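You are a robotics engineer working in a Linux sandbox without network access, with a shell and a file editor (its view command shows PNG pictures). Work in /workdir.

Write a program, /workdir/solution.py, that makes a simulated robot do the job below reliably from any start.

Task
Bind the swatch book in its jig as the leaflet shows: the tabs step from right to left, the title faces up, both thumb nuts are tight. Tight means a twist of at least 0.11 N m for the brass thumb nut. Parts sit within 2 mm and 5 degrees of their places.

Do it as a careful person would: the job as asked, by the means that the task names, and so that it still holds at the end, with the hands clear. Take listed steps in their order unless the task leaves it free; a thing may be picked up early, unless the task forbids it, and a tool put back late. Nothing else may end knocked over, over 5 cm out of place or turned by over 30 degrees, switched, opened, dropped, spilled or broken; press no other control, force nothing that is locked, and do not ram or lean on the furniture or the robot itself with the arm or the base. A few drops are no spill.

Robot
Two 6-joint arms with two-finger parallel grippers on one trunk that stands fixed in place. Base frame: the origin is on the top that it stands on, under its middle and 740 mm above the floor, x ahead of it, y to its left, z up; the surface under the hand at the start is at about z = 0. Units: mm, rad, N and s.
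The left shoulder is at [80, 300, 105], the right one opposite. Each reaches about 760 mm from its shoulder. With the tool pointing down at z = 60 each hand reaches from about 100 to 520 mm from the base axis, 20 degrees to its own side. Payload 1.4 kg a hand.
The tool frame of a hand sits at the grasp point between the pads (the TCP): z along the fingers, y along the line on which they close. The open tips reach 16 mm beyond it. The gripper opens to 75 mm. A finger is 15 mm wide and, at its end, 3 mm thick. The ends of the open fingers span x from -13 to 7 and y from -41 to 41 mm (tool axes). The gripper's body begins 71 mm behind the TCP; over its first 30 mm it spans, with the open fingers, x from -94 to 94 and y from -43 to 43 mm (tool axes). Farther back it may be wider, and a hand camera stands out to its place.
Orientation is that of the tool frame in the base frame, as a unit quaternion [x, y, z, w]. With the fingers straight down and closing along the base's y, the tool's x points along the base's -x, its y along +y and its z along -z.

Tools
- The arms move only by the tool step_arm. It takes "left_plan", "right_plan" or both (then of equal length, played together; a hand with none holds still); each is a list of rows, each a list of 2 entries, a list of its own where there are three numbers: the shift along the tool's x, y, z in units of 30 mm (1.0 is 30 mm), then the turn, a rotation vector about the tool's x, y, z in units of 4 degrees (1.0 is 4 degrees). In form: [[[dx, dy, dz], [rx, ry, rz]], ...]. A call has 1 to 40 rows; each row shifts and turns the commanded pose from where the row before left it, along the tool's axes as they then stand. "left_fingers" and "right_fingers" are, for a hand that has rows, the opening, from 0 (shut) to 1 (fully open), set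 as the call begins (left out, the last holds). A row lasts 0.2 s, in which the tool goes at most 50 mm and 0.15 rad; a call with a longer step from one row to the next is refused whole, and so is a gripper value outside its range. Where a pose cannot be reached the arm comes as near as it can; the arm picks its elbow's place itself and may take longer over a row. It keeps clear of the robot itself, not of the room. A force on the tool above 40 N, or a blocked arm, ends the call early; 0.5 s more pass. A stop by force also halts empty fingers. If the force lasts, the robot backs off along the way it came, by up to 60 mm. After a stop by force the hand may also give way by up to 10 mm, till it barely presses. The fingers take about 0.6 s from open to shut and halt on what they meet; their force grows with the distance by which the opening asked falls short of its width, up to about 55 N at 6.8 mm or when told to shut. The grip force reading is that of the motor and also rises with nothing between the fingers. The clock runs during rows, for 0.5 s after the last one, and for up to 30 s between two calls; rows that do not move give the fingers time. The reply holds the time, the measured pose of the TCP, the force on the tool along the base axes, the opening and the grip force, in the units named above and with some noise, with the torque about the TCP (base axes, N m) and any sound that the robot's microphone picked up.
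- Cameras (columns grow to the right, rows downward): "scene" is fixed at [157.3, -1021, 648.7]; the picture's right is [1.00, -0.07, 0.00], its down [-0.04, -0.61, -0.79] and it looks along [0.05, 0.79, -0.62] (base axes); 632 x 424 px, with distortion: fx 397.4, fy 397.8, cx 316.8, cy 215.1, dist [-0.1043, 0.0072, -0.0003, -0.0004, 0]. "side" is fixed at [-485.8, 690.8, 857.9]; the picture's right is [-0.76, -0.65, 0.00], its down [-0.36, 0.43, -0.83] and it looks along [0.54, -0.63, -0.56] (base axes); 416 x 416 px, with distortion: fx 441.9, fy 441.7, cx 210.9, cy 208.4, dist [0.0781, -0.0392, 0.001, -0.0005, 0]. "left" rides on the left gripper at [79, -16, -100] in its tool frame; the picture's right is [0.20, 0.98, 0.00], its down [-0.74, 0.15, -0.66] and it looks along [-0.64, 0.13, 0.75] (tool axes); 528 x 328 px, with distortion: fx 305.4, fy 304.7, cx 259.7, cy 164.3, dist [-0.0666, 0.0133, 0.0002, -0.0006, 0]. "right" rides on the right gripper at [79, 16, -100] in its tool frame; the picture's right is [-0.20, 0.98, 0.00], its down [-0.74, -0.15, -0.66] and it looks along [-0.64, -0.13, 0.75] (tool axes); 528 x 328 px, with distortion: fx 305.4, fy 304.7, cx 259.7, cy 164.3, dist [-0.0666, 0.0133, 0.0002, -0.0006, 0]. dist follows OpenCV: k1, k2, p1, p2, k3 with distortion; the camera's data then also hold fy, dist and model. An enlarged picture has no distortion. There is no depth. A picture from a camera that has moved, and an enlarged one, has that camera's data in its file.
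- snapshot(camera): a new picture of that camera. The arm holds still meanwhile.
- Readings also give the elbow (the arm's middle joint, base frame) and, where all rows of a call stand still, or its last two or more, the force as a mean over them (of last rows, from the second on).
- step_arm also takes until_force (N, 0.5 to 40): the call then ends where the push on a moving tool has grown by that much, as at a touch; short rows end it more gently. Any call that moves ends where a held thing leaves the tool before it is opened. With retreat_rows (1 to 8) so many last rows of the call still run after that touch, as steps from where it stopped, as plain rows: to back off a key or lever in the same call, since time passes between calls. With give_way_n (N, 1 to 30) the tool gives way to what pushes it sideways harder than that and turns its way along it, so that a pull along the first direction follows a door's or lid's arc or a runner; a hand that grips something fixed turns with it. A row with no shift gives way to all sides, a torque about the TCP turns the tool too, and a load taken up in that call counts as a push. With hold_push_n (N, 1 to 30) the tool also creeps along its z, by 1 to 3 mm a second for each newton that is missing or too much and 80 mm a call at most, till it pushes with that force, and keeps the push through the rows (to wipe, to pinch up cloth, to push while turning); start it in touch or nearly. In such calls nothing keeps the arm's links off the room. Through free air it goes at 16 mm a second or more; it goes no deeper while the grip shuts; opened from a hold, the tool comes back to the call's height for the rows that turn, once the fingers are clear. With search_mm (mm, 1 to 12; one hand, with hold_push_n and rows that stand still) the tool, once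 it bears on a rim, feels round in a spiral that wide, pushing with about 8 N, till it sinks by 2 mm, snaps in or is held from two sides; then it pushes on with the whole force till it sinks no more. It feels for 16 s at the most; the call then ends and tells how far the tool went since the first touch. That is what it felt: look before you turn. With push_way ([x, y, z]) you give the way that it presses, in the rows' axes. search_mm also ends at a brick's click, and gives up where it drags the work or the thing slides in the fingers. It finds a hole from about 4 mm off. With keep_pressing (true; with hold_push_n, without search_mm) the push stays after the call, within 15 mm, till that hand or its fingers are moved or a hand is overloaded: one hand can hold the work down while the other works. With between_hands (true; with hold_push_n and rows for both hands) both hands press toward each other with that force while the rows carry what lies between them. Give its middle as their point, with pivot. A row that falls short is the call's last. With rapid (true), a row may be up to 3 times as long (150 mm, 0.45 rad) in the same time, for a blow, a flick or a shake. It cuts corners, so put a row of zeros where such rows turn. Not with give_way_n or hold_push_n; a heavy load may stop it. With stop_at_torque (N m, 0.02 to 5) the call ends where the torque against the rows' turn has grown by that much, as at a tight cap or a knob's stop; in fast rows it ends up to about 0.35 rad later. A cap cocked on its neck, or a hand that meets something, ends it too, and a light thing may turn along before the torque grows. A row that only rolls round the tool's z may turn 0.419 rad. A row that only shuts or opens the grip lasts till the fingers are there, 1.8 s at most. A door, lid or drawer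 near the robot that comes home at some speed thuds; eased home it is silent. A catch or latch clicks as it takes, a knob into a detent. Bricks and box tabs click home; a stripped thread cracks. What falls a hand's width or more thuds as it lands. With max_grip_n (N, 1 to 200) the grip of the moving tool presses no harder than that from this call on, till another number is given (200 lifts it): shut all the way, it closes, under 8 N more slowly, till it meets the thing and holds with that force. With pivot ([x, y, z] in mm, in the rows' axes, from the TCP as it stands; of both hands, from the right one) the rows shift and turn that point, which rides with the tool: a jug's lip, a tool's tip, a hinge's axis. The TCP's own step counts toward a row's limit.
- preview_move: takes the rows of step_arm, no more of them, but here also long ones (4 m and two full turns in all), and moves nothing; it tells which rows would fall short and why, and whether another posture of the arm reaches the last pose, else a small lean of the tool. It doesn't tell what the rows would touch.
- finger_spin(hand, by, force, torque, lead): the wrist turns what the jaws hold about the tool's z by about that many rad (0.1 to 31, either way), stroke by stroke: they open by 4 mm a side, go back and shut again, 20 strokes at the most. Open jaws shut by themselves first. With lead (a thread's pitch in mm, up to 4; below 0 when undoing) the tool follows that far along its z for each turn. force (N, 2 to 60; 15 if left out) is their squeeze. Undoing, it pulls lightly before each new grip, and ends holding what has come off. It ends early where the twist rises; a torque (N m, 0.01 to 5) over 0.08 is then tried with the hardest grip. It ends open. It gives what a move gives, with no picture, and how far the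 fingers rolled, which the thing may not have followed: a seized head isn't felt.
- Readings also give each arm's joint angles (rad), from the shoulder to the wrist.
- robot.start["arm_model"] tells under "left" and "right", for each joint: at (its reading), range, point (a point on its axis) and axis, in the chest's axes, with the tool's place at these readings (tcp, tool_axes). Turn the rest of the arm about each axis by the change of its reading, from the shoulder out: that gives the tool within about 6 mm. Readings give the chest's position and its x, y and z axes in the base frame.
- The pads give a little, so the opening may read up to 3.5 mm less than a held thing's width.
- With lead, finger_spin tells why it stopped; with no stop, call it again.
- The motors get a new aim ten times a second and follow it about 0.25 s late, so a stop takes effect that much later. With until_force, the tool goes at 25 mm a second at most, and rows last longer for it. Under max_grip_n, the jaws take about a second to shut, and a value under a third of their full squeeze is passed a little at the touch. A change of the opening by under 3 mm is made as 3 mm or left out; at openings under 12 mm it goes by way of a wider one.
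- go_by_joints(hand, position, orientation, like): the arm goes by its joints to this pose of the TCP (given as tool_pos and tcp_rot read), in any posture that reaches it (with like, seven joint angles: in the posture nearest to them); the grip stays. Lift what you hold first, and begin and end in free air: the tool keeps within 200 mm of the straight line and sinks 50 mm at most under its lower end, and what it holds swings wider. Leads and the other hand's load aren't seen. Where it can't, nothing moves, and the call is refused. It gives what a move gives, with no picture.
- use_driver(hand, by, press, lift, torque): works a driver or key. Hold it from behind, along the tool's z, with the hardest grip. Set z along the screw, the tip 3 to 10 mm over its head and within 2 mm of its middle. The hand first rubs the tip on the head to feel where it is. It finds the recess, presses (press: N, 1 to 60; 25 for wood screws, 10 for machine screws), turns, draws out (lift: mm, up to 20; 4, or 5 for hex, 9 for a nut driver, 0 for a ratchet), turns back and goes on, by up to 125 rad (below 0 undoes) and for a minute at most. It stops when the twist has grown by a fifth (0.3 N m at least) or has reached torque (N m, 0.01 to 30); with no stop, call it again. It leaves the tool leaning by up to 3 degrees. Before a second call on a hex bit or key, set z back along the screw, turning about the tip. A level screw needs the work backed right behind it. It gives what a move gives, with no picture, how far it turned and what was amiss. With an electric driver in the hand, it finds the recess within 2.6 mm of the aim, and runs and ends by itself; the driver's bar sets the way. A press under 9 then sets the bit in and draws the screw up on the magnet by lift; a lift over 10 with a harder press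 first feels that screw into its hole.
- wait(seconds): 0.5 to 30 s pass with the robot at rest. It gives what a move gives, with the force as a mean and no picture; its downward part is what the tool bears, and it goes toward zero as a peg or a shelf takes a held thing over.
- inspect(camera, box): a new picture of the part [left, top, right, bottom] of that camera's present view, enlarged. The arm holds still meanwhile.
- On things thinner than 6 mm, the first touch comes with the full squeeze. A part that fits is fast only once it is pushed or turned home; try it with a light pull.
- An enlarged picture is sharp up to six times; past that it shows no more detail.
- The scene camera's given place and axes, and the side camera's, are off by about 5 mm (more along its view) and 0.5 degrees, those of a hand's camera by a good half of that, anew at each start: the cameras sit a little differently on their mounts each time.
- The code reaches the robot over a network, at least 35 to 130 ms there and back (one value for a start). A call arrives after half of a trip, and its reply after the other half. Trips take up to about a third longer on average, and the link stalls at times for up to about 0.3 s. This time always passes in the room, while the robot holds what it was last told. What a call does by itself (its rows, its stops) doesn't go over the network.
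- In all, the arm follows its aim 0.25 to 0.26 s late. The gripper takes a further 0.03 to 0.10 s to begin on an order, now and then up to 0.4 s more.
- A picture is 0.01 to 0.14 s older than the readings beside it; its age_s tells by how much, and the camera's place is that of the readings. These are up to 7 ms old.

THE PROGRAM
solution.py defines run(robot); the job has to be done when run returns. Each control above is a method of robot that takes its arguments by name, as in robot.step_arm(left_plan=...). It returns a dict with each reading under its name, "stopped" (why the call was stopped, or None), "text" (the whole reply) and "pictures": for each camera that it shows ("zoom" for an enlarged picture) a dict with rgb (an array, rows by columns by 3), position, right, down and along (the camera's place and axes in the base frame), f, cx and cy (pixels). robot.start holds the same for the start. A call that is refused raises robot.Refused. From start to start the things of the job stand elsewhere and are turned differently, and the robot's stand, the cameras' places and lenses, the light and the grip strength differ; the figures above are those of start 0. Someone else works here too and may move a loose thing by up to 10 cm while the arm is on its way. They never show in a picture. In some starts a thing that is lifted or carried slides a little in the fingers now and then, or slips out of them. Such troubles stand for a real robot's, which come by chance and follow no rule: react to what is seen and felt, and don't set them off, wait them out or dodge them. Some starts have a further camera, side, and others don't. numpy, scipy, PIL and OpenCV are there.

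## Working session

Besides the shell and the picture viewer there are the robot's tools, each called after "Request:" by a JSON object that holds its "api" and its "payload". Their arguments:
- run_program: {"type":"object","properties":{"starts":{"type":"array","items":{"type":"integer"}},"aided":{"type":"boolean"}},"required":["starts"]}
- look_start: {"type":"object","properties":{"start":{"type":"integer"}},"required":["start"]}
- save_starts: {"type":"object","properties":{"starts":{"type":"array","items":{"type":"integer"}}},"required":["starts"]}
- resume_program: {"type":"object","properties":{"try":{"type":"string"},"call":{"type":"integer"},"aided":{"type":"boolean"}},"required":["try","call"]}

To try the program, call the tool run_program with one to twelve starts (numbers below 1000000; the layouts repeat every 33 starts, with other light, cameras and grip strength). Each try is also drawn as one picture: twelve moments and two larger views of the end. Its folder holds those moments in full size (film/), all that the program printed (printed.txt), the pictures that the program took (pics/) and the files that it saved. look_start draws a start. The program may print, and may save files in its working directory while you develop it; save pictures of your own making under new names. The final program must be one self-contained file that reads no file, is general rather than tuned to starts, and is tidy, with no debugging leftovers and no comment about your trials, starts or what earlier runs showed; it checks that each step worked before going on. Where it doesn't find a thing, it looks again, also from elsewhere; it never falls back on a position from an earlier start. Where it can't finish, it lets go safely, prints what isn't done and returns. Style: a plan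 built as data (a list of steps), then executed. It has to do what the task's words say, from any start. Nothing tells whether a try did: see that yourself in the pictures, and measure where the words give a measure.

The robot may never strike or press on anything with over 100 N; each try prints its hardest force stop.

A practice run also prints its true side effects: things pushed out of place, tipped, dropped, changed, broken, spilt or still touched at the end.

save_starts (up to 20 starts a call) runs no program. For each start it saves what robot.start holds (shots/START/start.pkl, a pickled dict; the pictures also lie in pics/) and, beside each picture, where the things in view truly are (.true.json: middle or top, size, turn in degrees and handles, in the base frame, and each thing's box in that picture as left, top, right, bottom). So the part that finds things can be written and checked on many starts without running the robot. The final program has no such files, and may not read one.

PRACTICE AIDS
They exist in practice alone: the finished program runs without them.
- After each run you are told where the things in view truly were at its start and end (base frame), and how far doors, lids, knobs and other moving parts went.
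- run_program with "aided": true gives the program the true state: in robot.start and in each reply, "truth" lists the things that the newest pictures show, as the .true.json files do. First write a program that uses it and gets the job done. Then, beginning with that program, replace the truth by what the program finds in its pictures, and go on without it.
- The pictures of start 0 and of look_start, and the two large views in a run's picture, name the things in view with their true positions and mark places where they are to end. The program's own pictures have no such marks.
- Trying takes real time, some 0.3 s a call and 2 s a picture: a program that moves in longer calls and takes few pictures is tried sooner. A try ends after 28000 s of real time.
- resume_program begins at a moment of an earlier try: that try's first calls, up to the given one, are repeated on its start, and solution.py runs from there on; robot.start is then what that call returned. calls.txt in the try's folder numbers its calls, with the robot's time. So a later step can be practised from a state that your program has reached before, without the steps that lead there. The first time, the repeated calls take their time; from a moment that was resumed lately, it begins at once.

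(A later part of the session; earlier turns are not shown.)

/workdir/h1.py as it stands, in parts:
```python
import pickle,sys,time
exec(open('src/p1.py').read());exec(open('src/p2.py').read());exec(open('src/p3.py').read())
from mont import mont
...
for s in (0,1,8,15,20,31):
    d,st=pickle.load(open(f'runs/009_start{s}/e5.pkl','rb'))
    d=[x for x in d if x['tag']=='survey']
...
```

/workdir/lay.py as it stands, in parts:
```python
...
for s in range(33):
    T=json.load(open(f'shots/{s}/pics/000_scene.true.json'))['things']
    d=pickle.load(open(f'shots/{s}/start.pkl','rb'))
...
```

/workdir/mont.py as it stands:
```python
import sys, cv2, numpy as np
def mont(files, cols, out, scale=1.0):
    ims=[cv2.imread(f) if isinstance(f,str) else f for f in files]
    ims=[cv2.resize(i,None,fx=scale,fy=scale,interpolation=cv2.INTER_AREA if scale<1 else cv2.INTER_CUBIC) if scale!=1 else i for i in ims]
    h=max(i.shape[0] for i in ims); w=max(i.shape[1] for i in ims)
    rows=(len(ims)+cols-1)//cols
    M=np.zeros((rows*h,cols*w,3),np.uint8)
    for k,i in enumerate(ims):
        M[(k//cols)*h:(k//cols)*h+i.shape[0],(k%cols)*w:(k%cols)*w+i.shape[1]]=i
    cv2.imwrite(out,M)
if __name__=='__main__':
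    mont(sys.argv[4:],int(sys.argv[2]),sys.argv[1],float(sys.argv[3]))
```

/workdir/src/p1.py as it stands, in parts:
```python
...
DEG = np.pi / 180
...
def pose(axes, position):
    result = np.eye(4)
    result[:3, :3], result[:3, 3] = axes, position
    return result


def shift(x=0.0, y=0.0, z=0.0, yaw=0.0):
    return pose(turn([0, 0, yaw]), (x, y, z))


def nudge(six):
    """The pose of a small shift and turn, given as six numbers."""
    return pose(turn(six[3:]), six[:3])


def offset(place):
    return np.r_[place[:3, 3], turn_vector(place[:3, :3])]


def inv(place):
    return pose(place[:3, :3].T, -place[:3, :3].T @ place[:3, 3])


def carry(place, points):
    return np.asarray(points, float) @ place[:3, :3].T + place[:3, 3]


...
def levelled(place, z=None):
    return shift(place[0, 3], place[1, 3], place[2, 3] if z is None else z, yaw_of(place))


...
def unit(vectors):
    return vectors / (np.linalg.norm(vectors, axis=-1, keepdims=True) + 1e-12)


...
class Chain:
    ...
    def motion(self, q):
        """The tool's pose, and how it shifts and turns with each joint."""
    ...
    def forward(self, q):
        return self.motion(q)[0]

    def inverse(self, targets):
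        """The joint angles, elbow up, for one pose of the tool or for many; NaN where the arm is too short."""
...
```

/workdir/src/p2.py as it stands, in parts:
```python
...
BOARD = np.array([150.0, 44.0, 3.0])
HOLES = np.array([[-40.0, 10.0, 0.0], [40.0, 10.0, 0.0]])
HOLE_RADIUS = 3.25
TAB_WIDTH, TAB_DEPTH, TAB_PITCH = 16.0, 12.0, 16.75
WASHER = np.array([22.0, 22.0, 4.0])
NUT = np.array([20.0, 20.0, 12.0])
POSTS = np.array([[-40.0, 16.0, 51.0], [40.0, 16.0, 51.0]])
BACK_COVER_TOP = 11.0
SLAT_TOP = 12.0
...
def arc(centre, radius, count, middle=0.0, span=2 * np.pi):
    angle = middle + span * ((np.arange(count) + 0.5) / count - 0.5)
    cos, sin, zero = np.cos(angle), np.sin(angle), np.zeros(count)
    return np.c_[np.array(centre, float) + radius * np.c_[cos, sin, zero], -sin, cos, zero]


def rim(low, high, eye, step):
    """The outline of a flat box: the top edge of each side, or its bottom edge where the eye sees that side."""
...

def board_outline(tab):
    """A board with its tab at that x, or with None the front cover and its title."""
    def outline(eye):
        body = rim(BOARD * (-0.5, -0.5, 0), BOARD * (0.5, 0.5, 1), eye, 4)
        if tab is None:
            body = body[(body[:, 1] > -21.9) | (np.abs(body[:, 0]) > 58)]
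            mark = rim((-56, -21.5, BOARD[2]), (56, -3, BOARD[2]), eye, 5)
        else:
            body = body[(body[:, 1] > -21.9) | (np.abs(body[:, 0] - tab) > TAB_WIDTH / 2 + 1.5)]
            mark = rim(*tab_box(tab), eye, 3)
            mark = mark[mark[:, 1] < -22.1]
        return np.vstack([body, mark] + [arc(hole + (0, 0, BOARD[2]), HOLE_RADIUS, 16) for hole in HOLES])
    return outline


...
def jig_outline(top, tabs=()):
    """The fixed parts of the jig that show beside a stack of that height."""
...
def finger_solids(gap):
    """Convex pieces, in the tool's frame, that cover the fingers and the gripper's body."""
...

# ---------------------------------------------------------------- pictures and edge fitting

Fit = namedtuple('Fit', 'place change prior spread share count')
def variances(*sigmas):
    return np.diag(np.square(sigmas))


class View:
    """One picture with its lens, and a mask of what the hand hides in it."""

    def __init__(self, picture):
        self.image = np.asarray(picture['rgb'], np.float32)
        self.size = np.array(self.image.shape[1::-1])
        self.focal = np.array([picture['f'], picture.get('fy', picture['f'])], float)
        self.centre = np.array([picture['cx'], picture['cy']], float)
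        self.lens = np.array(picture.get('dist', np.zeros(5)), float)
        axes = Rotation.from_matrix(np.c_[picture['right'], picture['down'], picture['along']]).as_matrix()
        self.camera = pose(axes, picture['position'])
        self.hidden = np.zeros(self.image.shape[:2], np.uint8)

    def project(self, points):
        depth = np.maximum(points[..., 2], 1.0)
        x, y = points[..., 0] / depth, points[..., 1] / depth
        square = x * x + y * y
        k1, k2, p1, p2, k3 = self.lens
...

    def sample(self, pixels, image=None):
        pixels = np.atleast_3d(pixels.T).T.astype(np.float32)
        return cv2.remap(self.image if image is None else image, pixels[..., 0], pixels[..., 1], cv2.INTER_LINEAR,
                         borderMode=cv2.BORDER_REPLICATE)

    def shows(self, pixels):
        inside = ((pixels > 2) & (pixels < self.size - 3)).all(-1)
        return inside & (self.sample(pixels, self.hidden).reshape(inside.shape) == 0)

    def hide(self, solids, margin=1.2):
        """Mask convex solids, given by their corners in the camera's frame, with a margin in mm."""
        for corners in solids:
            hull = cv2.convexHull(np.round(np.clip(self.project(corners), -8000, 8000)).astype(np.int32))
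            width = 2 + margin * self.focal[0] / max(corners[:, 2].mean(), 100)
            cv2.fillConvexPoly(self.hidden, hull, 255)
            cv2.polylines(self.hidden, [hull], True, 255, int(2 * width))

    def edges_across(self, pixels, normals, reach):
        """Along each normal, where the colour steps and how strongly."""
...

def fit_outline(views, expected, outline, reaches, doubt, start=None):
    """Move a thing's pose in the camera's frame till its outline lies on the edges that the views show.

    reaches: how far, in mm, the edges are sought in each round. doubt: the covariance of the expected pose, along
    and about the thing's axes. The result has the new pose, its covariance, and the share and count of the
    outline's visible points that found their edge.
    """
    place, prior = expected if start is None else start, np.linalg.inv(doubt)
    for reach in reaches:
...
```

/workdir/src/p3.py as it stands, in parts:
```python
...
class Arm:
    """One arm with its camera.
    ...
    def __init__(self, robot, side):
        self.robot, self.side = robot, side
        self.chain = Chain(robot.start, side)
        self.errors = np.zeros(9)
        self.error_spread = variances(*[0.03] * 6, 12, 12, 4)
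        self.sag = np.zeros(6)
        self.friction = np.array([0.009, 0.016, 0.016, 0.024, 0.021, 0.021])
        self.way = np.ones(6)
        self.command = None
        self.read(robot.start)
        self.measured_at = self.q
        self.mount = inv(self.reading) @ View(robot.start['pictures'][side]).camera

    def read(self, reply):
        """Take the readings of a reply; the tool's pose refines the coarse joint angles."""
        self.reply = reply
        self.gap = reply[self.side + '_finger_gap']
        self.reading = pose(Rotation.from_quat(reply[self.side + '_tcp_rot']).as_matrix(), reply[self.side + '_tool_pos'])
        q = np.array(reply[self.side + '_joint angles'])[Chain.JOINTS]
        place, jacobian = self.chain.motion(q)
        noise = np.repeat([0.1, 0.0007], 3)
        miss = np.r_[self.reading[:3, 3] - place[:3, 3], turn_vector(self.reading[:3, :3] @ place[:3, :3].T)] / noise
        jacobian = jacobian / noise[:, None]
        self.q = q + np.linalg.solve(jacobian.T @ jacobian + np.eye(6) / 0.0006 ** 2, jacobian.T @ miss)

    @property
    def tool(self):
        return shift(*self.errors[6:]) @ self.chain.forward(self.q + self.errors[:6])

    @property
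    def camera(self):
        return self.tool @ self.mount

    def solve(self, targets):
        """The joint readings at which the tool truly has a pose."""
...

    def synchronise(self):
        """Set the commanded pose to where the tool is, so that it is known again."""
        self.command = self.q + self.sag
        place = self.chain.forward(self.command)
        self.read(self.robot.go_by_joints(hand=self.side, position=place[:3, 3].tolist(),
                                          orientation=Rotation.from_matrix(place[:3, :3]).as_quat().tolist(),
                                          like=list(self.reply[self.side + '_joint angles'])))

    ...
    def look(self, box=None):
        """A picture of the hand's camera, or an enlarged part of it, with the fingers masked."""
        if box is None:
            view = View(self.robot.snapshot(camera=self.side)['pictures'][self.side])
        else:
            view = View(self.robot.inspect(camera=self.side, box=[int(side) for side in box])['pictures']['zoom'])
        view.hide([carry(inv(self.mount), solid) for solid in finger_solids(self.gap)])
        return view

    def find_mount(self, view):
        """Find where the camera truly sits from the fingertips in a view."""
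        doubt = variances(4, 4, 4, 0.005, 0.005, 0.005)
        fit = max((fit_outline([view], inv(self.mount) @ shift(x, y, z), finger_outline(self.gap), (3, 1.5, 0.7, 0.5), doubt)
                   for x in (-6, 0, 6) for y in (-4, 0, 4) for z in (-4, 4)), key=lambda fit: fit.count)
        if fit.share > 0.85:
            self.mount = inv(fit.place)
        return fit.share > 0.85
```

View /workdir/v/m.png

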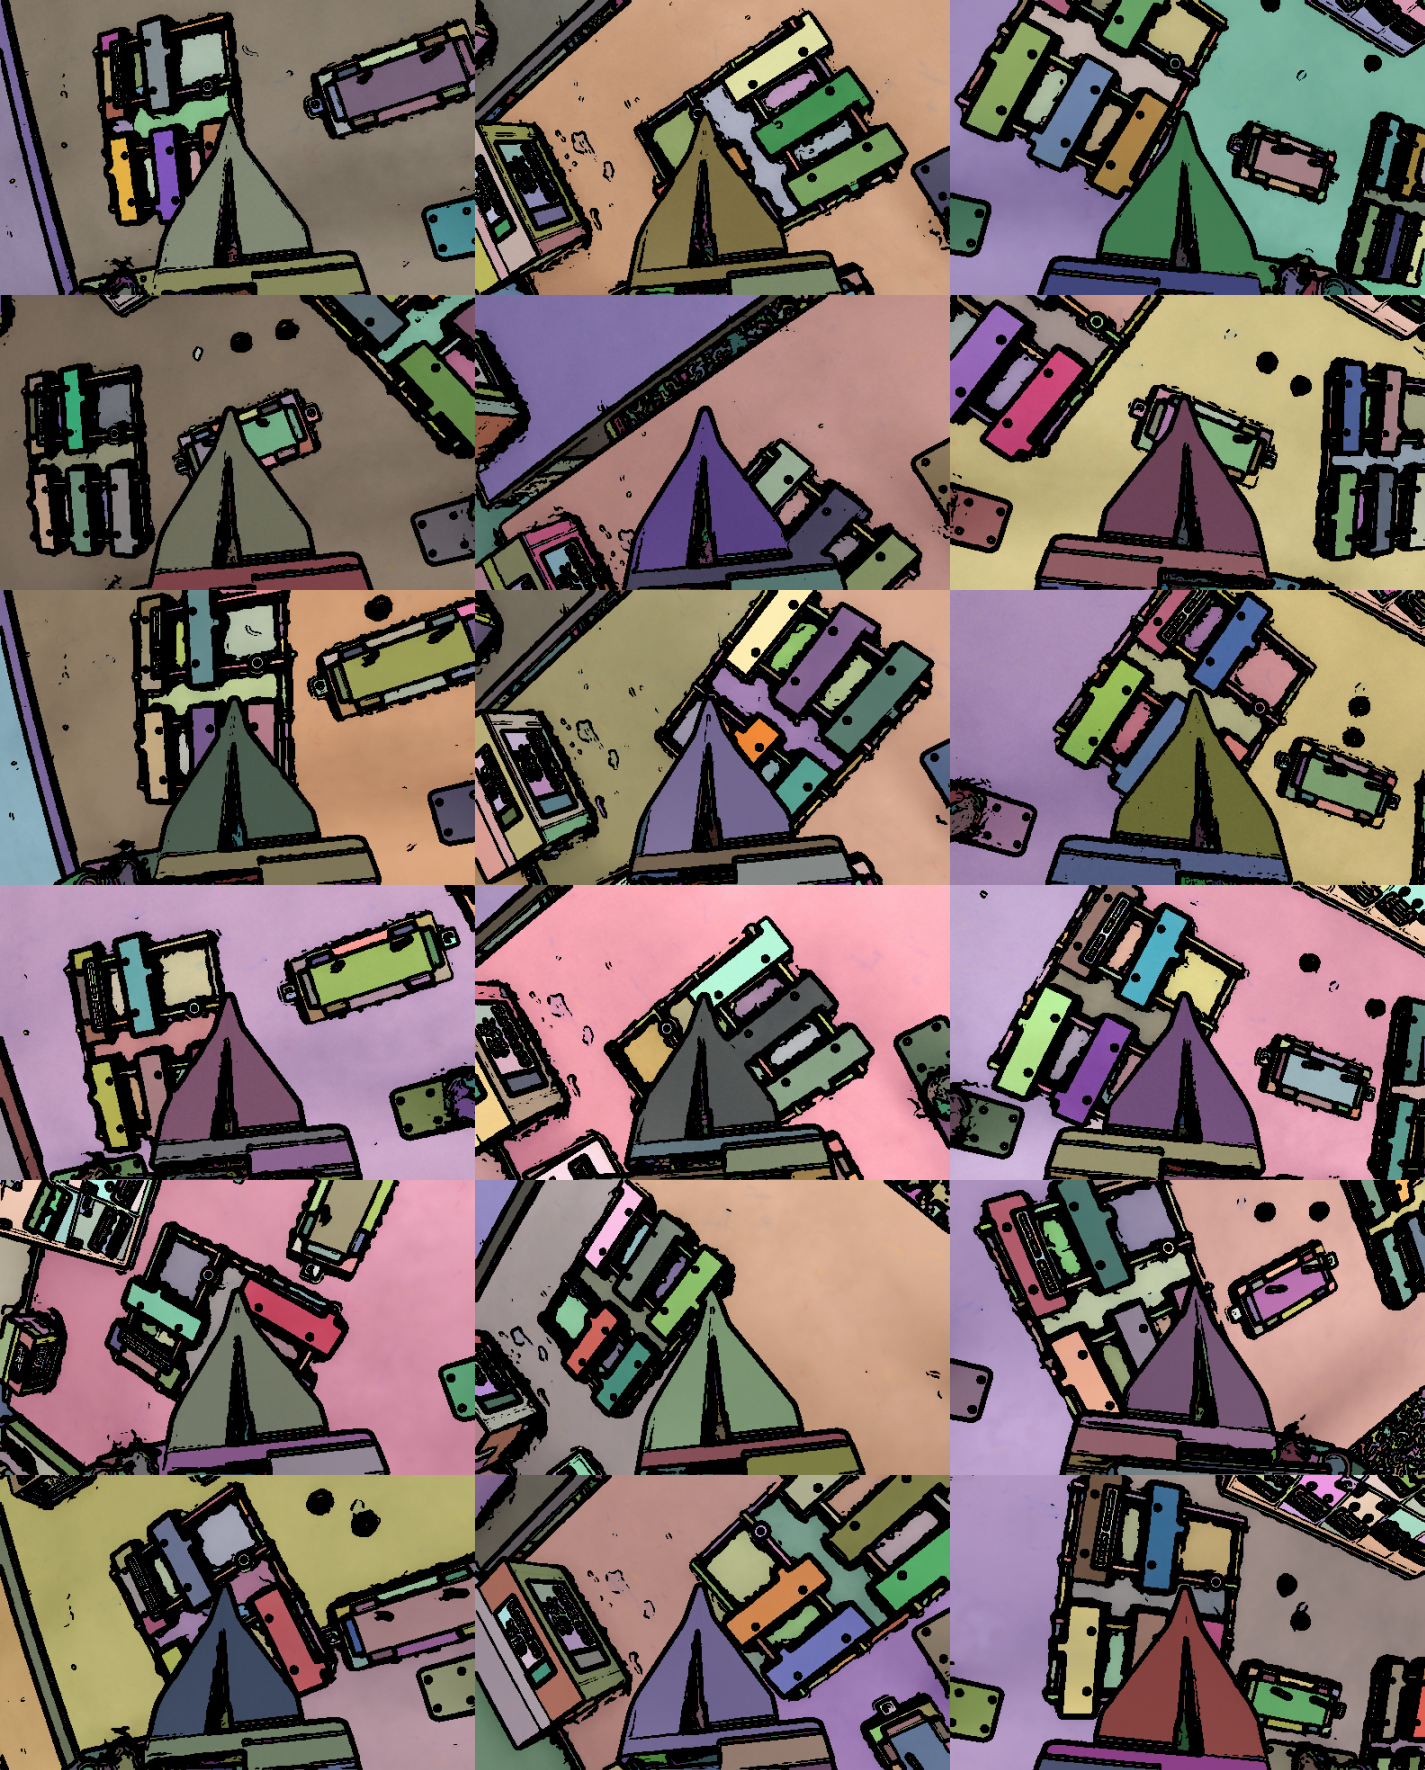

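```bash
cd /workdir; python3 - <<'E'
import re
s=open('src/p2.py').read()
s=s.replace("POSTS = np.array([[-40.0, 16.0, 51.0], [40.0, 16.0, 51.0]])","POSTS = np.array([[-40.0, 16.0, 52.0], [40.0, 16.0, 52.0]])")
s=s.replace('''    def sample(self, pixels, image=None):''','''    def ground(self, pixels, z):
        """The points at that height of the room that the pixels show."""
        lens = np.array([[self.focal[0], 0, self.centre[0]], [0, self.focal[1], self.centre[1]], [0, 0, 1]])
        flat = cv2.undistortPoints(np.reshape(pixels, (-1, 1, 2)).astype(float), lens, self.lens)[:, 0]
        camera = self.camera
        rays = np.c_[flat, np.ones(len(flat))] @ camera[:3, :3].T
        return camera[:3, 3] + rays * (z - camera[2, 3]) / np.minimum(rays[:, 2:], -0.05)

    def pixels(self, points):
        """Where points of the room show."""
        return self.project(carry(inv(self.camera), points))

    def sample(self, pixels, image=None):''')
s=s.replace('''    def __init__(self, picture):
        self.image''','''    def __init__(self, picture, arm):
        self.arm, self.q = arm, arm.q
        self.image''')
s=s.replace('''        axes = Rotation.from_matrix(np.c_[picture['right'], picture['down'], picture['along']]).as_matrix()
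        self.camera = pose(axes, picture['position'])
        self.hidden = np.zeros(self.image.shape[:2], np.uint8)
''','''        self.hidden = np.zeros(self.image.shape[:2], np.uint8)

    @property
    def camera(self):
        return self.arm.tool_at(self.q) @ self.arm.mount
''')
open('src/p2.py','w').write(s)
s=open('src/p3.py').read()
a=s.index("    @property\n    def tool(self)"); b=s.index("    def synchronise")
s=s[:a]+'''    def tool_at(self, q):
        return shift(*self.errors[6:]) @ self.chain.forward(q + self.errors[:6])

    @property
    def tool(self):
        return self.tool_at(self.q)

    def solve(self, targets):
        """The joint readings at which the tool truly has a pose."""
        return self.chain.inverse(shift(*-self.errors[6:]) @ targets) - self.errors[:6]

    def sensitivity(self, q, place):
        """How a fixed thing seems to shift and turn, in its own axes, with each of the arm's errors."""
        jacobian = self.chain.motion(q + self.errors[:6])[1]
        jacobian[:3] += np.cross(jacobian[3:].T, place[:3, 3] - self.tool_at(q)[:3, 3]).T
        return -np.kron(np.eye(2), place[:3, :3].T) @ np.c_[jacobian, np.eye(6, 3)]

'''+s[b:]
s=s.replace('''        self.error_spread = variances(*[0.03] * 6, 12, 12, 4)
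''','')
s=s.replace('''        self.measured_at = self.q
        self.mount = inv(self.reading) @ View(robot.start['pictures'][side]).camera
''','''        picture = robot.start['pictures'][side]
        axes = Rotation.from_matrix(np.c_[picture['right'], picture['down'], picture['along']]).as_matrix()
        self.mount = inv(self.reading) @ pose(axes, picture['position'])
''')
s=s.replace("View(self.robot.snapshot(camera=self.side)['pictures'][self.side])","View(self.robot.snapshot(camera=self.side)['pictures'][self.side], self)")
s=s.replace("['pictures']['zoom'])","['pictures']['zoom'], self)")
open('src/p3.py','w').write(s)
E
cat > src/p4.py <<'E'
# ---------------------------------------------------------------- the things and the map

class Thing:
    """A part or the jig. Its place is None till it has been found."""

    def __init__(self, name, kind, size, outline, tab=None):
        self.name, self.kind, self.size, self.outline, self.tab = name, kind, size, outline, tab
        self.place = None
        self.loose = kind != 'jig'

    def covers(self, points, margin):
        """Which points of the room lie over it, or within a margin of it."""
        local = carry(inv(self.place), points)[..., :2]
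        if self.tab is not None:
            return (np.abs(local + (0, TAB_DEPTH / 2)) < self.size[:2] / 2 + (margin, margin + TAB_DEPTH / 2)).all(-1)
        return (np.abs(local) < self.size[:2] / 2 + margin).all(-1)


class Map:
    """A Kalman filter over the arms' errors and the places of all things."""

    def __init__(self, arms, things):
        self.slots, end = {}, 0
        for member, size in [(arm, 9) for arm in arms] + [(thing, 6) for thing in things]:
            self.slots[member], end = slice(end, end + size), end + size
        self.spread = np.zeros((end, end))
        self.last_seen_from = {arm: arm.q for arm in arms}
        for arm in arms:
            self.loosen(arm, [0.03] * 6 + [8, 8, 4])

    def loosen(self, member, sigmas):
        self.spread[self.slots[member], self.slots[member]] += variances(*sigmas)

    def put(self, thing, place, sigmas):
        """Take a thing to be at a new place, give or take so much along and about its axes."""
        thing.place = place
        self.spread[self.slots[thing]] = self.spread[:, self.slots[thing]] = 0
        self.loosen(thing, sigmas)

    def effect(self, view, place, thing=None):
        effect = np.zeros((6, len(self.spread)))
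        effect[:, self.slots[view.arm]] = view.arm.sensitivity(view.q, place)
        if thing:
            effect[:, self.slots[thing]] = np.eye(6)
        return effect

    def doubt(self, view, place, thing=None):
        """The covariance of a pose as that view's camera sees it."""
        moved = min(1.0, np.abs(view.q - self.last_seen_from[view.arm]).max())
        self.last_seen_from[view.arm] = view.q
        self.loosen(view.arm, np.sqrt(moved) * np.repeat([0.004, 0.7], (6, 3)))
        effect = self.effect(view, place, thing)
        play = effect[:, self.slots[view.arm]] * np.repeat([0.0007, 0.1], (6, 3))
        return effect @ self.spread @ effect.T + play @ play.T

    def measure(self, view, thing, reaches, starts=(np.eye(4),), outline=None):
        """The best fit of a thing in a view, from several starts around its expected pose."""
        expected, doubt = inv(view.camera) @ thing.place, self.doubt(view, thing.place, thing)
        return max((fit_outline(view, expected, outline or thing.outline, reaches, doubt, expected @ start) for start in starts),
                   key=lambda fit: fit.count - 0.1 * surprise(fit))

    def learn(self, view, thing, fit):
        gain = self.spread @ self.effect(view, thing.place, thing).T @ np.linalg.inv(fit.prior)
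        change = gain @ fit.change
        self.spread -= gain @ (fit.prior - fit.spread) @ gain.T
        self.spread = (self.spread + self.spread.T) / 2
        for member, slot in self.slots.items():
            if isinstance(member, Arm):
                member.errors = member.errors + change[slot]
            elif member.place is not None:
                member.place = member.place @ nudge(change[slot])


def surprise(fit):
    return fit.change @ np.linalg.solve(fit.prior, fit.change)


# ---------------------------------------------------------------- finding things

TABLE = np.stack(np.meshgrid(np.arange(-40, 760, 2.0), np.arange(-860, 660, 2.0), [0.0], indexing='ij'), -1)[:, :, 0]
ANYWHERE = (40, 40, 6, 0.02, 0.02, 0.2)


def plain_patches(view, tolerance):
    """The borders, as points of the room, and the masks of the patches of even colour in a view."""
    smooth = cv2.GaussianBlur(np.log(view.image + 25), (0, 0), 1.0)
    slope = np.sqrt((cv2.Sobel(smooth, -1, 1, 0) ** 2 + cv2.Sobel(smooth, -1, 0, 1) ** 2).mean(2)) / 8
    even = (slope < tolerance + 1.5 * np.median(slope)) & (view.hidden == 0)
    count, labels, stats, _ = cv2.connectedComponentsWithStats(even.astype(np.uint8), connectivity=4)
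    for label in 1 + np.flatnonzero(stats[1:, cv2.CC_STAT_AREA] > 300):
        mask = (labels == label).astype(np.uint8)
        border = max(cv2.findContours(mask, cv2.RETR_EXTERNAL, cv2.CHAIN_APPROX_SIMPLE)[0], key=len)
        yield view.ground(border, SLAT_TOP)[:, :2].astype(np.float32), mask


def oblong_guesses(view, width):
    """For each patch that may be the top of a board of that width, the poses that the board could have."""
    for tolerance in (0.01, 0.035):
        for border, _ in plain_patches(view, tolerance):
            centre, (long, short), angle = cv2.minAreaRect(border)
            if long < short:
                long, short, angle = short, long, angle + 90
            if 95 < long < 175 and width - 24 < short < width + 22:
                spare = BOARD[0] - long - 6
                yield [shift(*centre, 0, angle * DEG + flip) @ shift(along, short / 2 + 3 - width / 2)
                       for flip in (0, np.pi) for along in ((0,) if spare < 8 else (-spare / 2, spare / 2))]


def tone(view, place, points):
    """The colours at points of a thing whose pose in the camera's frame is given; NaN where they are hidden."""
    pixels = view.project(carry(place, points))
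    return np.where(view.shows(pixels)[:, None], np.log(view.sample(pixels)[0] + 25), np.nan)


def recognise(view, place, boards):
    """Which board has that pose in the camera's frame: the one whose tab, or title, shows there."""
    def unlike(points):
        colours = tone(view, place, [(x, y, BOARD[2]) for x, y in points])
        return np.median(np.linalg.norm(colours - body, axis=1))

    colours = tone(view, place, [(x, 9, BOARD[2]) for x in (-65, -55, -25, -10, 10, 25, 55, 65)])
    body = np.median(colours[~np.isnan(colours[:, 0])], 0) if (~np.isnan(colours[:, 0])).sum() > 3 else np.full(3, np.nan)
    if np.nanmin([unlike([(x, y) for x in (-50, -30, -10) for y in (-19, -12, -6)]),
                  unlike([(x, y) for x in (50, 30, 10) for y in (-19, -12, -6)]), np.inf]) > 0.5:
        return next(board for board in boards if board.tab is None)
    misses = {board: unlike([(board.tab + x, y) for x in (-3.5, 0, 3.5) for y in (-25, -28, -30)])
              for board in boards if board.tab is not None}
    matches = [board for board, miss in misses.items() if miss < 0.2]
    return matches[0] if len(matches) == 1 else None


def round_guesses(view, kind):
    """Places, best first, where a washer is bluer or a nut is yellower than all around it."""
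    z, sign, least = (SLAT_TOP + WASHER[2], 1, 0.06) if kind == 'washer' else (NUT[2] / 2, -1, 0.25)
    pixels = view.pixels(TABLE + (0, 0, z))
    colour = np.log(view.sample(pixels) + 25)
    hue = sign * cv2.GaussianBlur(colour[..., 2] - colour[..., 0], (0, 0), 0.8)
    hue[~view.shows(pixels)] = np.nan
    ways = [np.array([np.cos(angle), np.sin(angle)]) for angle in np.arange(12) * np.pi / 6]
    steps = np.stack([np.roll(hue, np.round(3.3 * way).astype(int), (0, 1)) - np.roll(hue, np.round(8 * way).astype(int), (0, 1))
                      for way in ways])
    score = cv2.GaussianBlur(np.sort(np.nan_to_num(steps), 0)[2], (0, 0), 0.7)
    peaks = np.argwhere((score > least) & (score == cv2.dilate(score, np.ones((11, 11)))))
    return sorted(((score[i, j], TABLE[i, j]) for i, j in peaks), key=lambda guess: -guess[0])


def bare_table(view):
    """Where a view shows the bare table."""
    mask = np.zeros_like(view.hidden)
    for border, patch in plain_patches(view, 0.025):
        if cv2.contourArea(border) > 25000:
            mask |= patch
    pixels = view.pixels(TABLE)
    return view.shows(pixels) & (view.sample(pixels, mask) > 0)

E
python3 - <<'E'
s=open('/workdir/src/p2.py').read()
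a=s.index("def fit_outline")
s=s[:a]+'''def fit_outline(view, expected, outline, reaches, doubt, start=None):
    """Move a thing's pose in the camera's frame till its outline lies on the edges that a view shows.

    reaches: how far, in mm, the edges are sought in each round. doubt: the covariance of the expected pose, along
    and about the thing's axes. The result has the new pose, its covariance, and the share and count of the
    outline's visible points that found their edge.
    """
    place, prior = expected if start is None else start, np.linalg.inv(doubt)
    for reach in reaches:
        edges = outline(inv(place)[:3, 3])
        edges = edges[view.shows(view.project(carry(place, edges[:, :3])))]
        if len(edges) < 6:
            return Fit(expected, np.zeros(6), doubt, doubt, 0.0, 0)
        model = edges[:, :3]
        points = carry(place, model)
        pixels = view.project(points)
        way = unit(view.project(points + 0.1 * edges[:, 3:] @ place[:3, :3].T) - pixels)
        normals = np.c_[-way[:, 1], way[:, 0]]
        scale = view.focal[0] / max(np.median(points[:, 2]), 50)
        wide = max(1.5, reach * scale)
        where, strengths = view.edges_across(pixels, normals, wide)
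        for _ in range(3):
            points = carry(place, model)
            miss = where - ((view.project(points) - pixels) * normals).sum(1)[:, None]
            best = np.arange(len(miss)), np.argmax(np.minimum(strengths, 15) * np.exp(-2 * (miss / wide) ** 2), 1)
            miss = miss[best]
            weight = np.maximum(0, 1 - (miss / wide) ** 2) ** 2 * np.minimum(strengths[best] / 8, 1)
            weight /= 0.6 ** 2 + (0.2 * scale) ** 2 + (0.1 * wide) ** 2
            slope = normals * view.focal / points[:, 2:]
            slope = np.c_[slope, -(slope * points[:, :2]).sum(1) / points[:, 2]] @ place[:3, :3]
            jacobian = np.c_[slope, np.cross(model, slope)]
            weight_sum = prior + jacobian.T @ (jacobian * weight[:, None])
            pull = jacobian.T @ (weight * np.clip(miss, -wide, wide)) - prior @ offset(inv(expected) @ place)
            place = place @ nudge(np.linalg.solve(weight_sum, pull))
    found = int((np.abs(miss) < max(0.7, 0.3 * scale)).sum())
    return Fit(place, offset(inv(expected) @ place), doubt, np.linalg.inv(weight_sum), found / len(miss), found)

'''
s=s.replace('''def board_outline(tab):''','''def plain_outline(eye):
    """What all boards have in common."""
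    return np.vstack([rim(BOARD * (-0.5, -0.5, 0), BOARD * (0.5, 0.5, 1), eye, 4)]
                     + [arc(hole + (0, 0, BOARD[2]), HOLE_RADIUS, 16) for hole in HOLES])


def board_outline(tab):''')
s=s.replace('''        body = rim(BOARD * (-0.5, -0.5, 0), BOARD * (0.5, 0.5, 1), eye, 4)
''','''        body = plain_outline(eye)
''')
s=s.replace('''        return np.vstack([body, mark] + [arc(hole + (0, 0, BOARD[2]), HOLE_RADIUS, 16) for hole in HOLES])
''','''        return np.vstack([body, mark])
''')
open('/workdir/src/p2.py','w').write(s)
s=open('/workdir/src/p3.py').read()
s=s.replace("fit_outline([view],","fit_outline(view,")
open('/workdir/src/p3.py','w').write(s)
E
cat > h2.py <<'E'
import pickle,sys,time,json
for p in '1234': exec(open(f'src/p{p}.py').read())
np.set_printoptions(precision=2,suppress=True,linewidth=200)
from mont import mont
class R: pass
NAMES='black purple blue teal green yellow orange red white'.split()
for s in map(int,sys.argv[1:]):
    d,st=pickle.load(open(f'runs/009_start{s}/e5.pkl','rb')); r=R(); r.start=st
    arms={k:Arm(r,k) for k in ('right','left')}
    for k,A in arms.items(): A.find_mount(View(st['pictures'][k],A))
    boards=[Thing(n,'board',BOARD,board_outline(67-16.75*i),67-16.75*i) for i,n in enumerate(NAMES)]+[Thing('brown','board',BOARD,board_outline(None))]
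    jig=Thing('jig','jig',np.array([230,90,8]),jig_outline(11))
    M=Map(arms.values(),boards+[jig]); views=[]
    T=json.load(open(f'shots/{s}/pics/000_scene.true.json'))['things']
    t0=time.time()
    for x in d:
        if x['tag']!='survey': continue
        A=arms[x['side']]; A.read({A.side+'_finger_gap':x['gap'],A.side+'_tcp_rot':Rotation.from_matrix(x['R']).as_quat(),A.side+'_tool_pos':x['p'],A.side+'_joint angles':x['q']})
        v=View(x['pic'],A); v.hide([carry(inv(A.mount),so) for so in finger_solids(A.gap)]); views.append(v); out=[]
        for kind,width,z,outline in (('jig',56,0,jig.outline),('board',44,12,plain_outline)):
            seen=[]
            for guesses in oblong_guesses(v,width):
                if any(t.covers(guesses[0][:3,3],0) for t in seen): continue
                fs=[fit_outline(v,inv(v.camera)@shift(z=z)@g,outline,(8,4,2,1),M.doubt(v,shift(z=z)@g)+variances(*ANYWHERE)) for g in guesses]
                f=max(fs,key=lambda f:f.count)
                t=None
                if f.share>0.6 and f.count>70:
                    t=jig if kind=='jig' else recognise(v,f.place,boards)
                if f.share>.5: out.append('%s%.2f/%d/%d:%s'%(kind[0],f.share,f.count,sorted(g.count for g in fs)[-2],t and t.name))
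                if t:
                    if t.place is None: M.put(t,levelled(v.camera@f.place,z),ANYWHERE if t.loose else (40,40,.1,.001,.001,.2))
                    g=M.measure(v,t,(2,1),[inv(t.place)@v.camera@f.place]); out[-1]+='(%.2f s%.0f)'%(g.share,surprise(g))
                    if g.share>0.7: M.learn(v,t,g); seen.append(t)
        print(s,A.side,' '.join(out))
    print('time',time.time()-t0)
    for t in boards:
        tr=[u for u in T if u['name'].startswith(t.name)][0]
        if t.place is None: print(t.name,'MISSING',end=' '); continue
        W=shift(*tr['centre'][:2],12,tr['yaw']*DEG)@shift(0,6*(t.tab is not None)); print(t.name,np.round(offset(inv(W)@t.place)[[0,1,2,5]]*[1,1,1,57]),end=' ')
    print(); print('truth',[(u['name'][:6],np.round(u['centre'][:2])) for u in T if u['name'][:4] in ('silv','bras')])
    for kind in ('washer','nut'):
        for v in views:
            gs=[(round(float(a),2),p[:2].astype(int).tolist()) for a,p in round_guesses(v,kind) if not any(t.place is not None and t.covers(p,5) for t in boards+[jig])]
            if gs: print(kind,gs[:5])
    bare=sum(bare_table(v).astype(int) for v in views); cv2.imwrite(f'v/bare{s}.png',np.minimum(bare*70+(bare>0)*100,255).astype(np.uint8)[::-1,::-1])
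    print('time',time.time()-t0)
E
python3 h2.py 0 8 2>&1 | cut -c1-330
```

```text
0 right j0.90/245/191:jig(0.91 s2) b0.95/122/53:teal(0.97 s5) b0.59/76/66:None b0.53/64/56:None b0.81/88/44:purple(0.85 s1) b0.90/115/59:yellow(0.91 s4) b0.85/109/91:brown(0.70 s9)
0 right j0.95/261/206:jig(0.95 s7) b0.66/85/56:None b0.96/91/65:teal(0.98 s3)
0 right j0.56/74/69:None j0.59/86/80:None b0.52/52/48:None b0.92/87/71:None b0.93/119/56:orange(0.96 s3) b0.98/121/58:blue(1.00 s0) b1.00/102/65:green(0.97 s1) b0.56/72/71:None b0.65/82/79:None b0.51/65/55:None b0.57/73/57:None b0.69/66/53:None b0.59/43/36:None
0 right b0.97/124/58:white(0.99 s1) b0.94/120/55:black(0.96 s1) b0.90/115/87:green(0.92 s4) b0.62/68/55:None b0.52/67/60:None
0 right 
0 left j0.88/260/220:jig(0.88 s3) b1.00/63/53:None b0.91/116/56:yellow(0.93 s2) b0.97/124/51:purple(1.00 s1) b0.98/126/31:None b0.84/107/75:blue(0.87 s8) b0.86/95/73:orange(0.87 s2) b0.64/82/66:None b0.91/116/82:green(0.91 s17) b0.81/104/91:black(0.85 s19) b0.85/85/66:white(0.91 s3) b0.98/62/28:None b0.62/30/25:None b0.98/126/40
0 left b0.71/35/33:None b0.92/107/94:brown(0.98 s237) b0.98/125/44:yellow(1.00 s3) b0.91/72/58:purple(0.92 s3) b0.54/60/54:None b0.69/34/32:None
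0 left b0.56/65/65:None b0.75/96/96:None
0 left b0.73/94/89:None b0.76/95/93:None
0 left 
time 4.280130386352539
black [-9.  3.  1. -0.] purple [-6. -2.  2. -0.] blue [ 9. -3. -1. -0.] teal [ 7.  4. -3. -1.] green [-8.  3.  0. -0.] yellow [-6. -2.  3. -0.] orange [ 9. -3. -1. -0.] red MISSING white [ 8. -4.  0. -0.] brown [-1.  5. -1.  0.] 
truth [('silver', array([350.,  25.])), ('silver', array([ 301., -613.])), ('brass ', array([ 517., -100.])), ('brass ', array([ 510., -355.]))]
washer [(0.14, [350, 24])]
washer [(0.15, [716, -46]), (0.13, [730, 30]), (0.09, [668, 264]), (0.07, [726, 8])]
washer [(0.15, [740, -216]), (0.13, [596, -396]), (0.12, [706, -394]), (0.11, [708, -290]), (0.08, [708, -190])]
washer [(0.12, [488, -620]), (0.11, [426, -844]), (0.07, [514, -698]), (0.07, [654, -844]), (0.06, [616, -844])]
washer [(0.15, [358, 26]), (0.1, [424, -190]), (0.08, [606, -340]), (0.07, [604, -420])]
washer [(0.1, [428, -180]), (0.07, [740, -122]), (0.06, [716, -256])]
washer [(0.7, [698, 264]), (0.68, [740, 248]), (0.62, [674, 272]), (0.08, [374, 432]), (0.07, [344, 432])]
washer [(0.1, [52, 488])]
nut [(0.5, [518, -104])]
nut [(0.51, [514, -356]), (0.42, [668, -222])]
nut [(0.3, [518, -356])]
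nut [(0.37, [524, -96])]
nut [(0.32, [672, 628]), (0.29, [740, 628]), (0.28, [696, 634])]
time 5.997236728668213
8 right j0.91/222/163:jig(0.91 s1) b0.96/108/79:teal(0.93 s2) b0.98/125/109:brown(0.95 s1) b0.59/73/58:None b0.92/118/54:yellow(0.94 s5)
8 right j0.93/252/196:jig(0.94 s8) b0.90/44/35:None b0.59/75/64:None b0.73/43/43:None b0.90/44/37:None b0.66/85/69:brown(0.00 s0) b0.75/44/43:None
8 right b0.98/125/42:orange(0.99 s3) b0.98/125/45:blue(1.00 s0) b0.52/66/52:None b0.58/66/59:None
8 right j0.56/79/57:None b1.00/107/76:None b0.98/125/40:black(0.98 s1) b0.96/123/91:green(0.96 s1) b1.00/107/76:None
8 right b0.94/60/48:None b0.94/120/63:green(0.95 s3) b0.94/60/45:None
8 left b0.66/75/72:brown(0.00 s0) b0.94/118/55:teal(0.94 s10) b0.98/126/57:yellow(1.00 s7) b0.72/92/83:None b0.69/60/27:None b0.54/58/48:None
8 left b0.64/50/7:None b0.65/69/34:None b0.66/58/57:None b0.64/52/39:None
8 left b0.67/78/75:None b0.73/93/84:None b0.83/71/48:brown(0.00 s0)
8 left b0.64/72/39:None b0.69/76/74:None b0.61/62/55:None
8 left 
time 3.5920169353485107
black [-4.  4.  4.  0.] purple MISSING blue [ 2. -1.  1.  0.] teal [-2.  1. -0. -0.] green [-3.  3.  1.  0.] yellow [ 4.  0.  3. -0.] orange [ 2. -2. -1. -0.] red MISSING white MISSING brown [-3.  0.  1. -1.] 
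truth [('silver', array([329., -43.])), ('silver', array([ 287., -608.])), ('brass ', array([ 394., -208.])), ('brass ', array([ 343., -215.]))]
washer [(0.16, [326, -44])]
washer [(0.2, [682, 288]), (0.15, [706, -60]), (0.13, [720, 18]), (0.11, [660, 262]), (0.06, [716, -6])]
washer [(0.15, [722, -228]), (0.13, [578, -404]), (0.11, [688, -406]), (0.1, [688, -306]), (0.09, [690, -200])]
washer [(0.16, [422, -844]), (0.12, [482, -618]), (0.07, [606, -840]), (0.07, [652, -842])]
washer [(0.07, [328, -844])]
washer [(0.16, [326, -44]), (0.11, [414, -190])]
washer [(0.72, [680, 276]), (0.69, [724, 260]), (0.63, [658, 284]), (0.08, [474, 446]), (0.07, [338, 440])]
washer [(0.07, [44, 438]), (0.06, [66, 440])]
nut [(0.45, [340, -216])]
nut [(0.51, [342, -218]), (0.49, [392, -210])]
nut [(0.45, [650, -234]), (0.35, [736, -96])]
nut [(0.44, [340, -218]), (0.42, [390, -208])]
nut [(0.32, [650, 640]), (0.28, [716, 640])]
time 5.008124113082886
```

```bash
cd /workdir; cat > h3.py <<'E'
import pickle,sys,time,json,glob
for p in '1234': exec(open(f'src/p{p}.py').read())
np.set_printoptions(precision=2,suppress=True,linewidth=200)
class R: pass
def truth(s):
    T=[]
    for f in glob.glob(f'shots/{s}/pics/*.true.json'):
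        for t in json.load(open(f))['things']:
            if not any(u['name']==t['name'] and np.allclose(u['centre'],t['centre'],atol=2) for u in T): T.append(t)
    return T
if __name__=='__main__':
    for s in range(33):
        T=truth(s); print(s,[(t['name'][:8],*np.round(t['centre'][:2]).astype(int).tolist(),round(t['yaw'])) for t in T if not any(k in t['name'] for k in ('swatch board','washer','nut','front','slatted'))])
    r=R(); r.start=pickle.load(open('shots/0/start.pkl','rb')); A=Arm(r,'right'); print(A.chain.limits)
    DOWN=pose(np.diag([1.,-1,-1]),(0,0,0))
    for z in (15,30,70,110):
        for rr in (110,150,200,450,480,500,520,540):
            print(z,rr,A.solve(shift(60+rr,-300,z,np.pi)@DOWN),end=' | ')
        print()
E
python3 h3.py | cut -c1-420
```

```text
0 [('back cov', 264, -220, -90)]
1 [('leaflet', 653, -97, -88)]
2 []
3 []
4 []
5 [('back cov', 264, -220, -90)]
6 []
7 [('back cov', 264, -220, -90)]
8 [('back cov', 264, -220, -90), ('leaflet', 645, -231, -91)]
9 []
10 [('back cov', 264, -220, -90), ('leaflet', 656, -255, -92)]
11 []
12 []
13 []
14 [('back cov', 264, -220, -90), ('leaflet', 663, -241, -91)]
15 [('back cov', 264, -220, -90)]
16 [('back cov', 264, -220, -90)]
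17 [('back cov', 264, -220, -90)]
18 [('back cov', 264, -220, -90)]
19 [('back cov', 264, -220, -90)]
20 [('binding ', 339, 453, -48)]
21 []
22 [('back cov', 264, -220, -90), ('leaflet', 640, -235, -88)]
23 [('back cov', 264, -220, -90)]
24 []
25 [('back cov', 264, -220, -90)]
26 [('back cov', 264, -220, -90)]
27 [('cloth of', 675, -410, -88)]
28 []
29 []
30 [('back cov', 264, -220, -90)]
31 [('leaflet', 549, -221, -90), ('binding ', 610, 230, -93)]
32 [('back cov', 264, -220, -90)]
[[-2.58 -1.54  0.03 -1.54  0.03 -2.06]
 [ 3.02  2.06  3.05  1.54  3.11  2.06]]
15 110 [-0.   -0.39  2.58  0.95  1.57 -0.  ] | 15 150 [-0.   -0.21  2.46  0.89  1.57 -0.  ] | 15 200 [-0.   -0.    2.28  0.86  1.57 -0.  ] | 15 450 [-0.    1.    0.78  1.36  1.57 -0.  ] | 15 480 [-0.     nan   nan   nan  1.57 -0.  ] | 15 500 [-0.     nan   nan   nan  1.57 -0.  ] | 15 520 [-0.     nan   nan   nan  1.57 -0.  ] | 15 540 [-0.     nan   nan   nan  1.57 -0.  ] | 
30 110 [-0.   -0.41  2.53  1.02  1.57 -0.  ] | 30 150 [-0.   -0.23  2.42  0.96  1.57 -0.  ] | 30 200 [-0.   -0.03  2.24  0.93  1.57 -0.  ] | 30 450 [-0.    1.01  0.71  1.43  1.57 -0.  ] | 30 480 [-0.     nan   nan   nan  1.57 -0.  ] | 30 500 [-0.     nan   nan   nan  1.57 -0.  ] | 30 520 [-0.     nan   nan   nan  1.57 -0.  ] | 30 540 [-0.     nan   nan   nan  1.57 -0.  ] | 
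70 110 [-0.   -0.46  2.39  1.2   1.57 -0.  ] | 70 150 [-0.   -0.28  2.29  1.14  1.57 -0.  ] | 70 200 [-0.   -0.08  2.12  1.1   1.57 -0.  ] | 70 450 [-0.     nan   nan   nan  1.57 -0.  ] | 70 480 [-0.     nan   nan   nan  1.57 -0.  ] | 70 500 [-0.     nan   nan   nan  1.57 -0.  ] | 70 520 [-0.     nan   nan   nan  1.57 -0.  ] | 70 540 [-0.     nan   nan   nan  1.57 -0.  ] | 
110 110 [-0.   -0.46  2.24  1.37  1.57 -0.  ] | 110 150 [-0.   -0.3   2.14  1.3   1.57 -0.  ] | 110 200 [-0.   -0.1   1.98  1.26  1.57 -0.  ] | 110 450 [-0.     nan   nan   nan  1.57 -0.  ] | 110 480 [-0.     nan   nan   nan  1.57 -0.  ] | 110 500 [-0.     nan   nan   nan  1.57 -0.  ] | 110 520 [-0.     nan   nan   nan  1.57 -0.  ] | 110 540 [-0.     nan   nan   nan  1.57 -0.  ] | 
```

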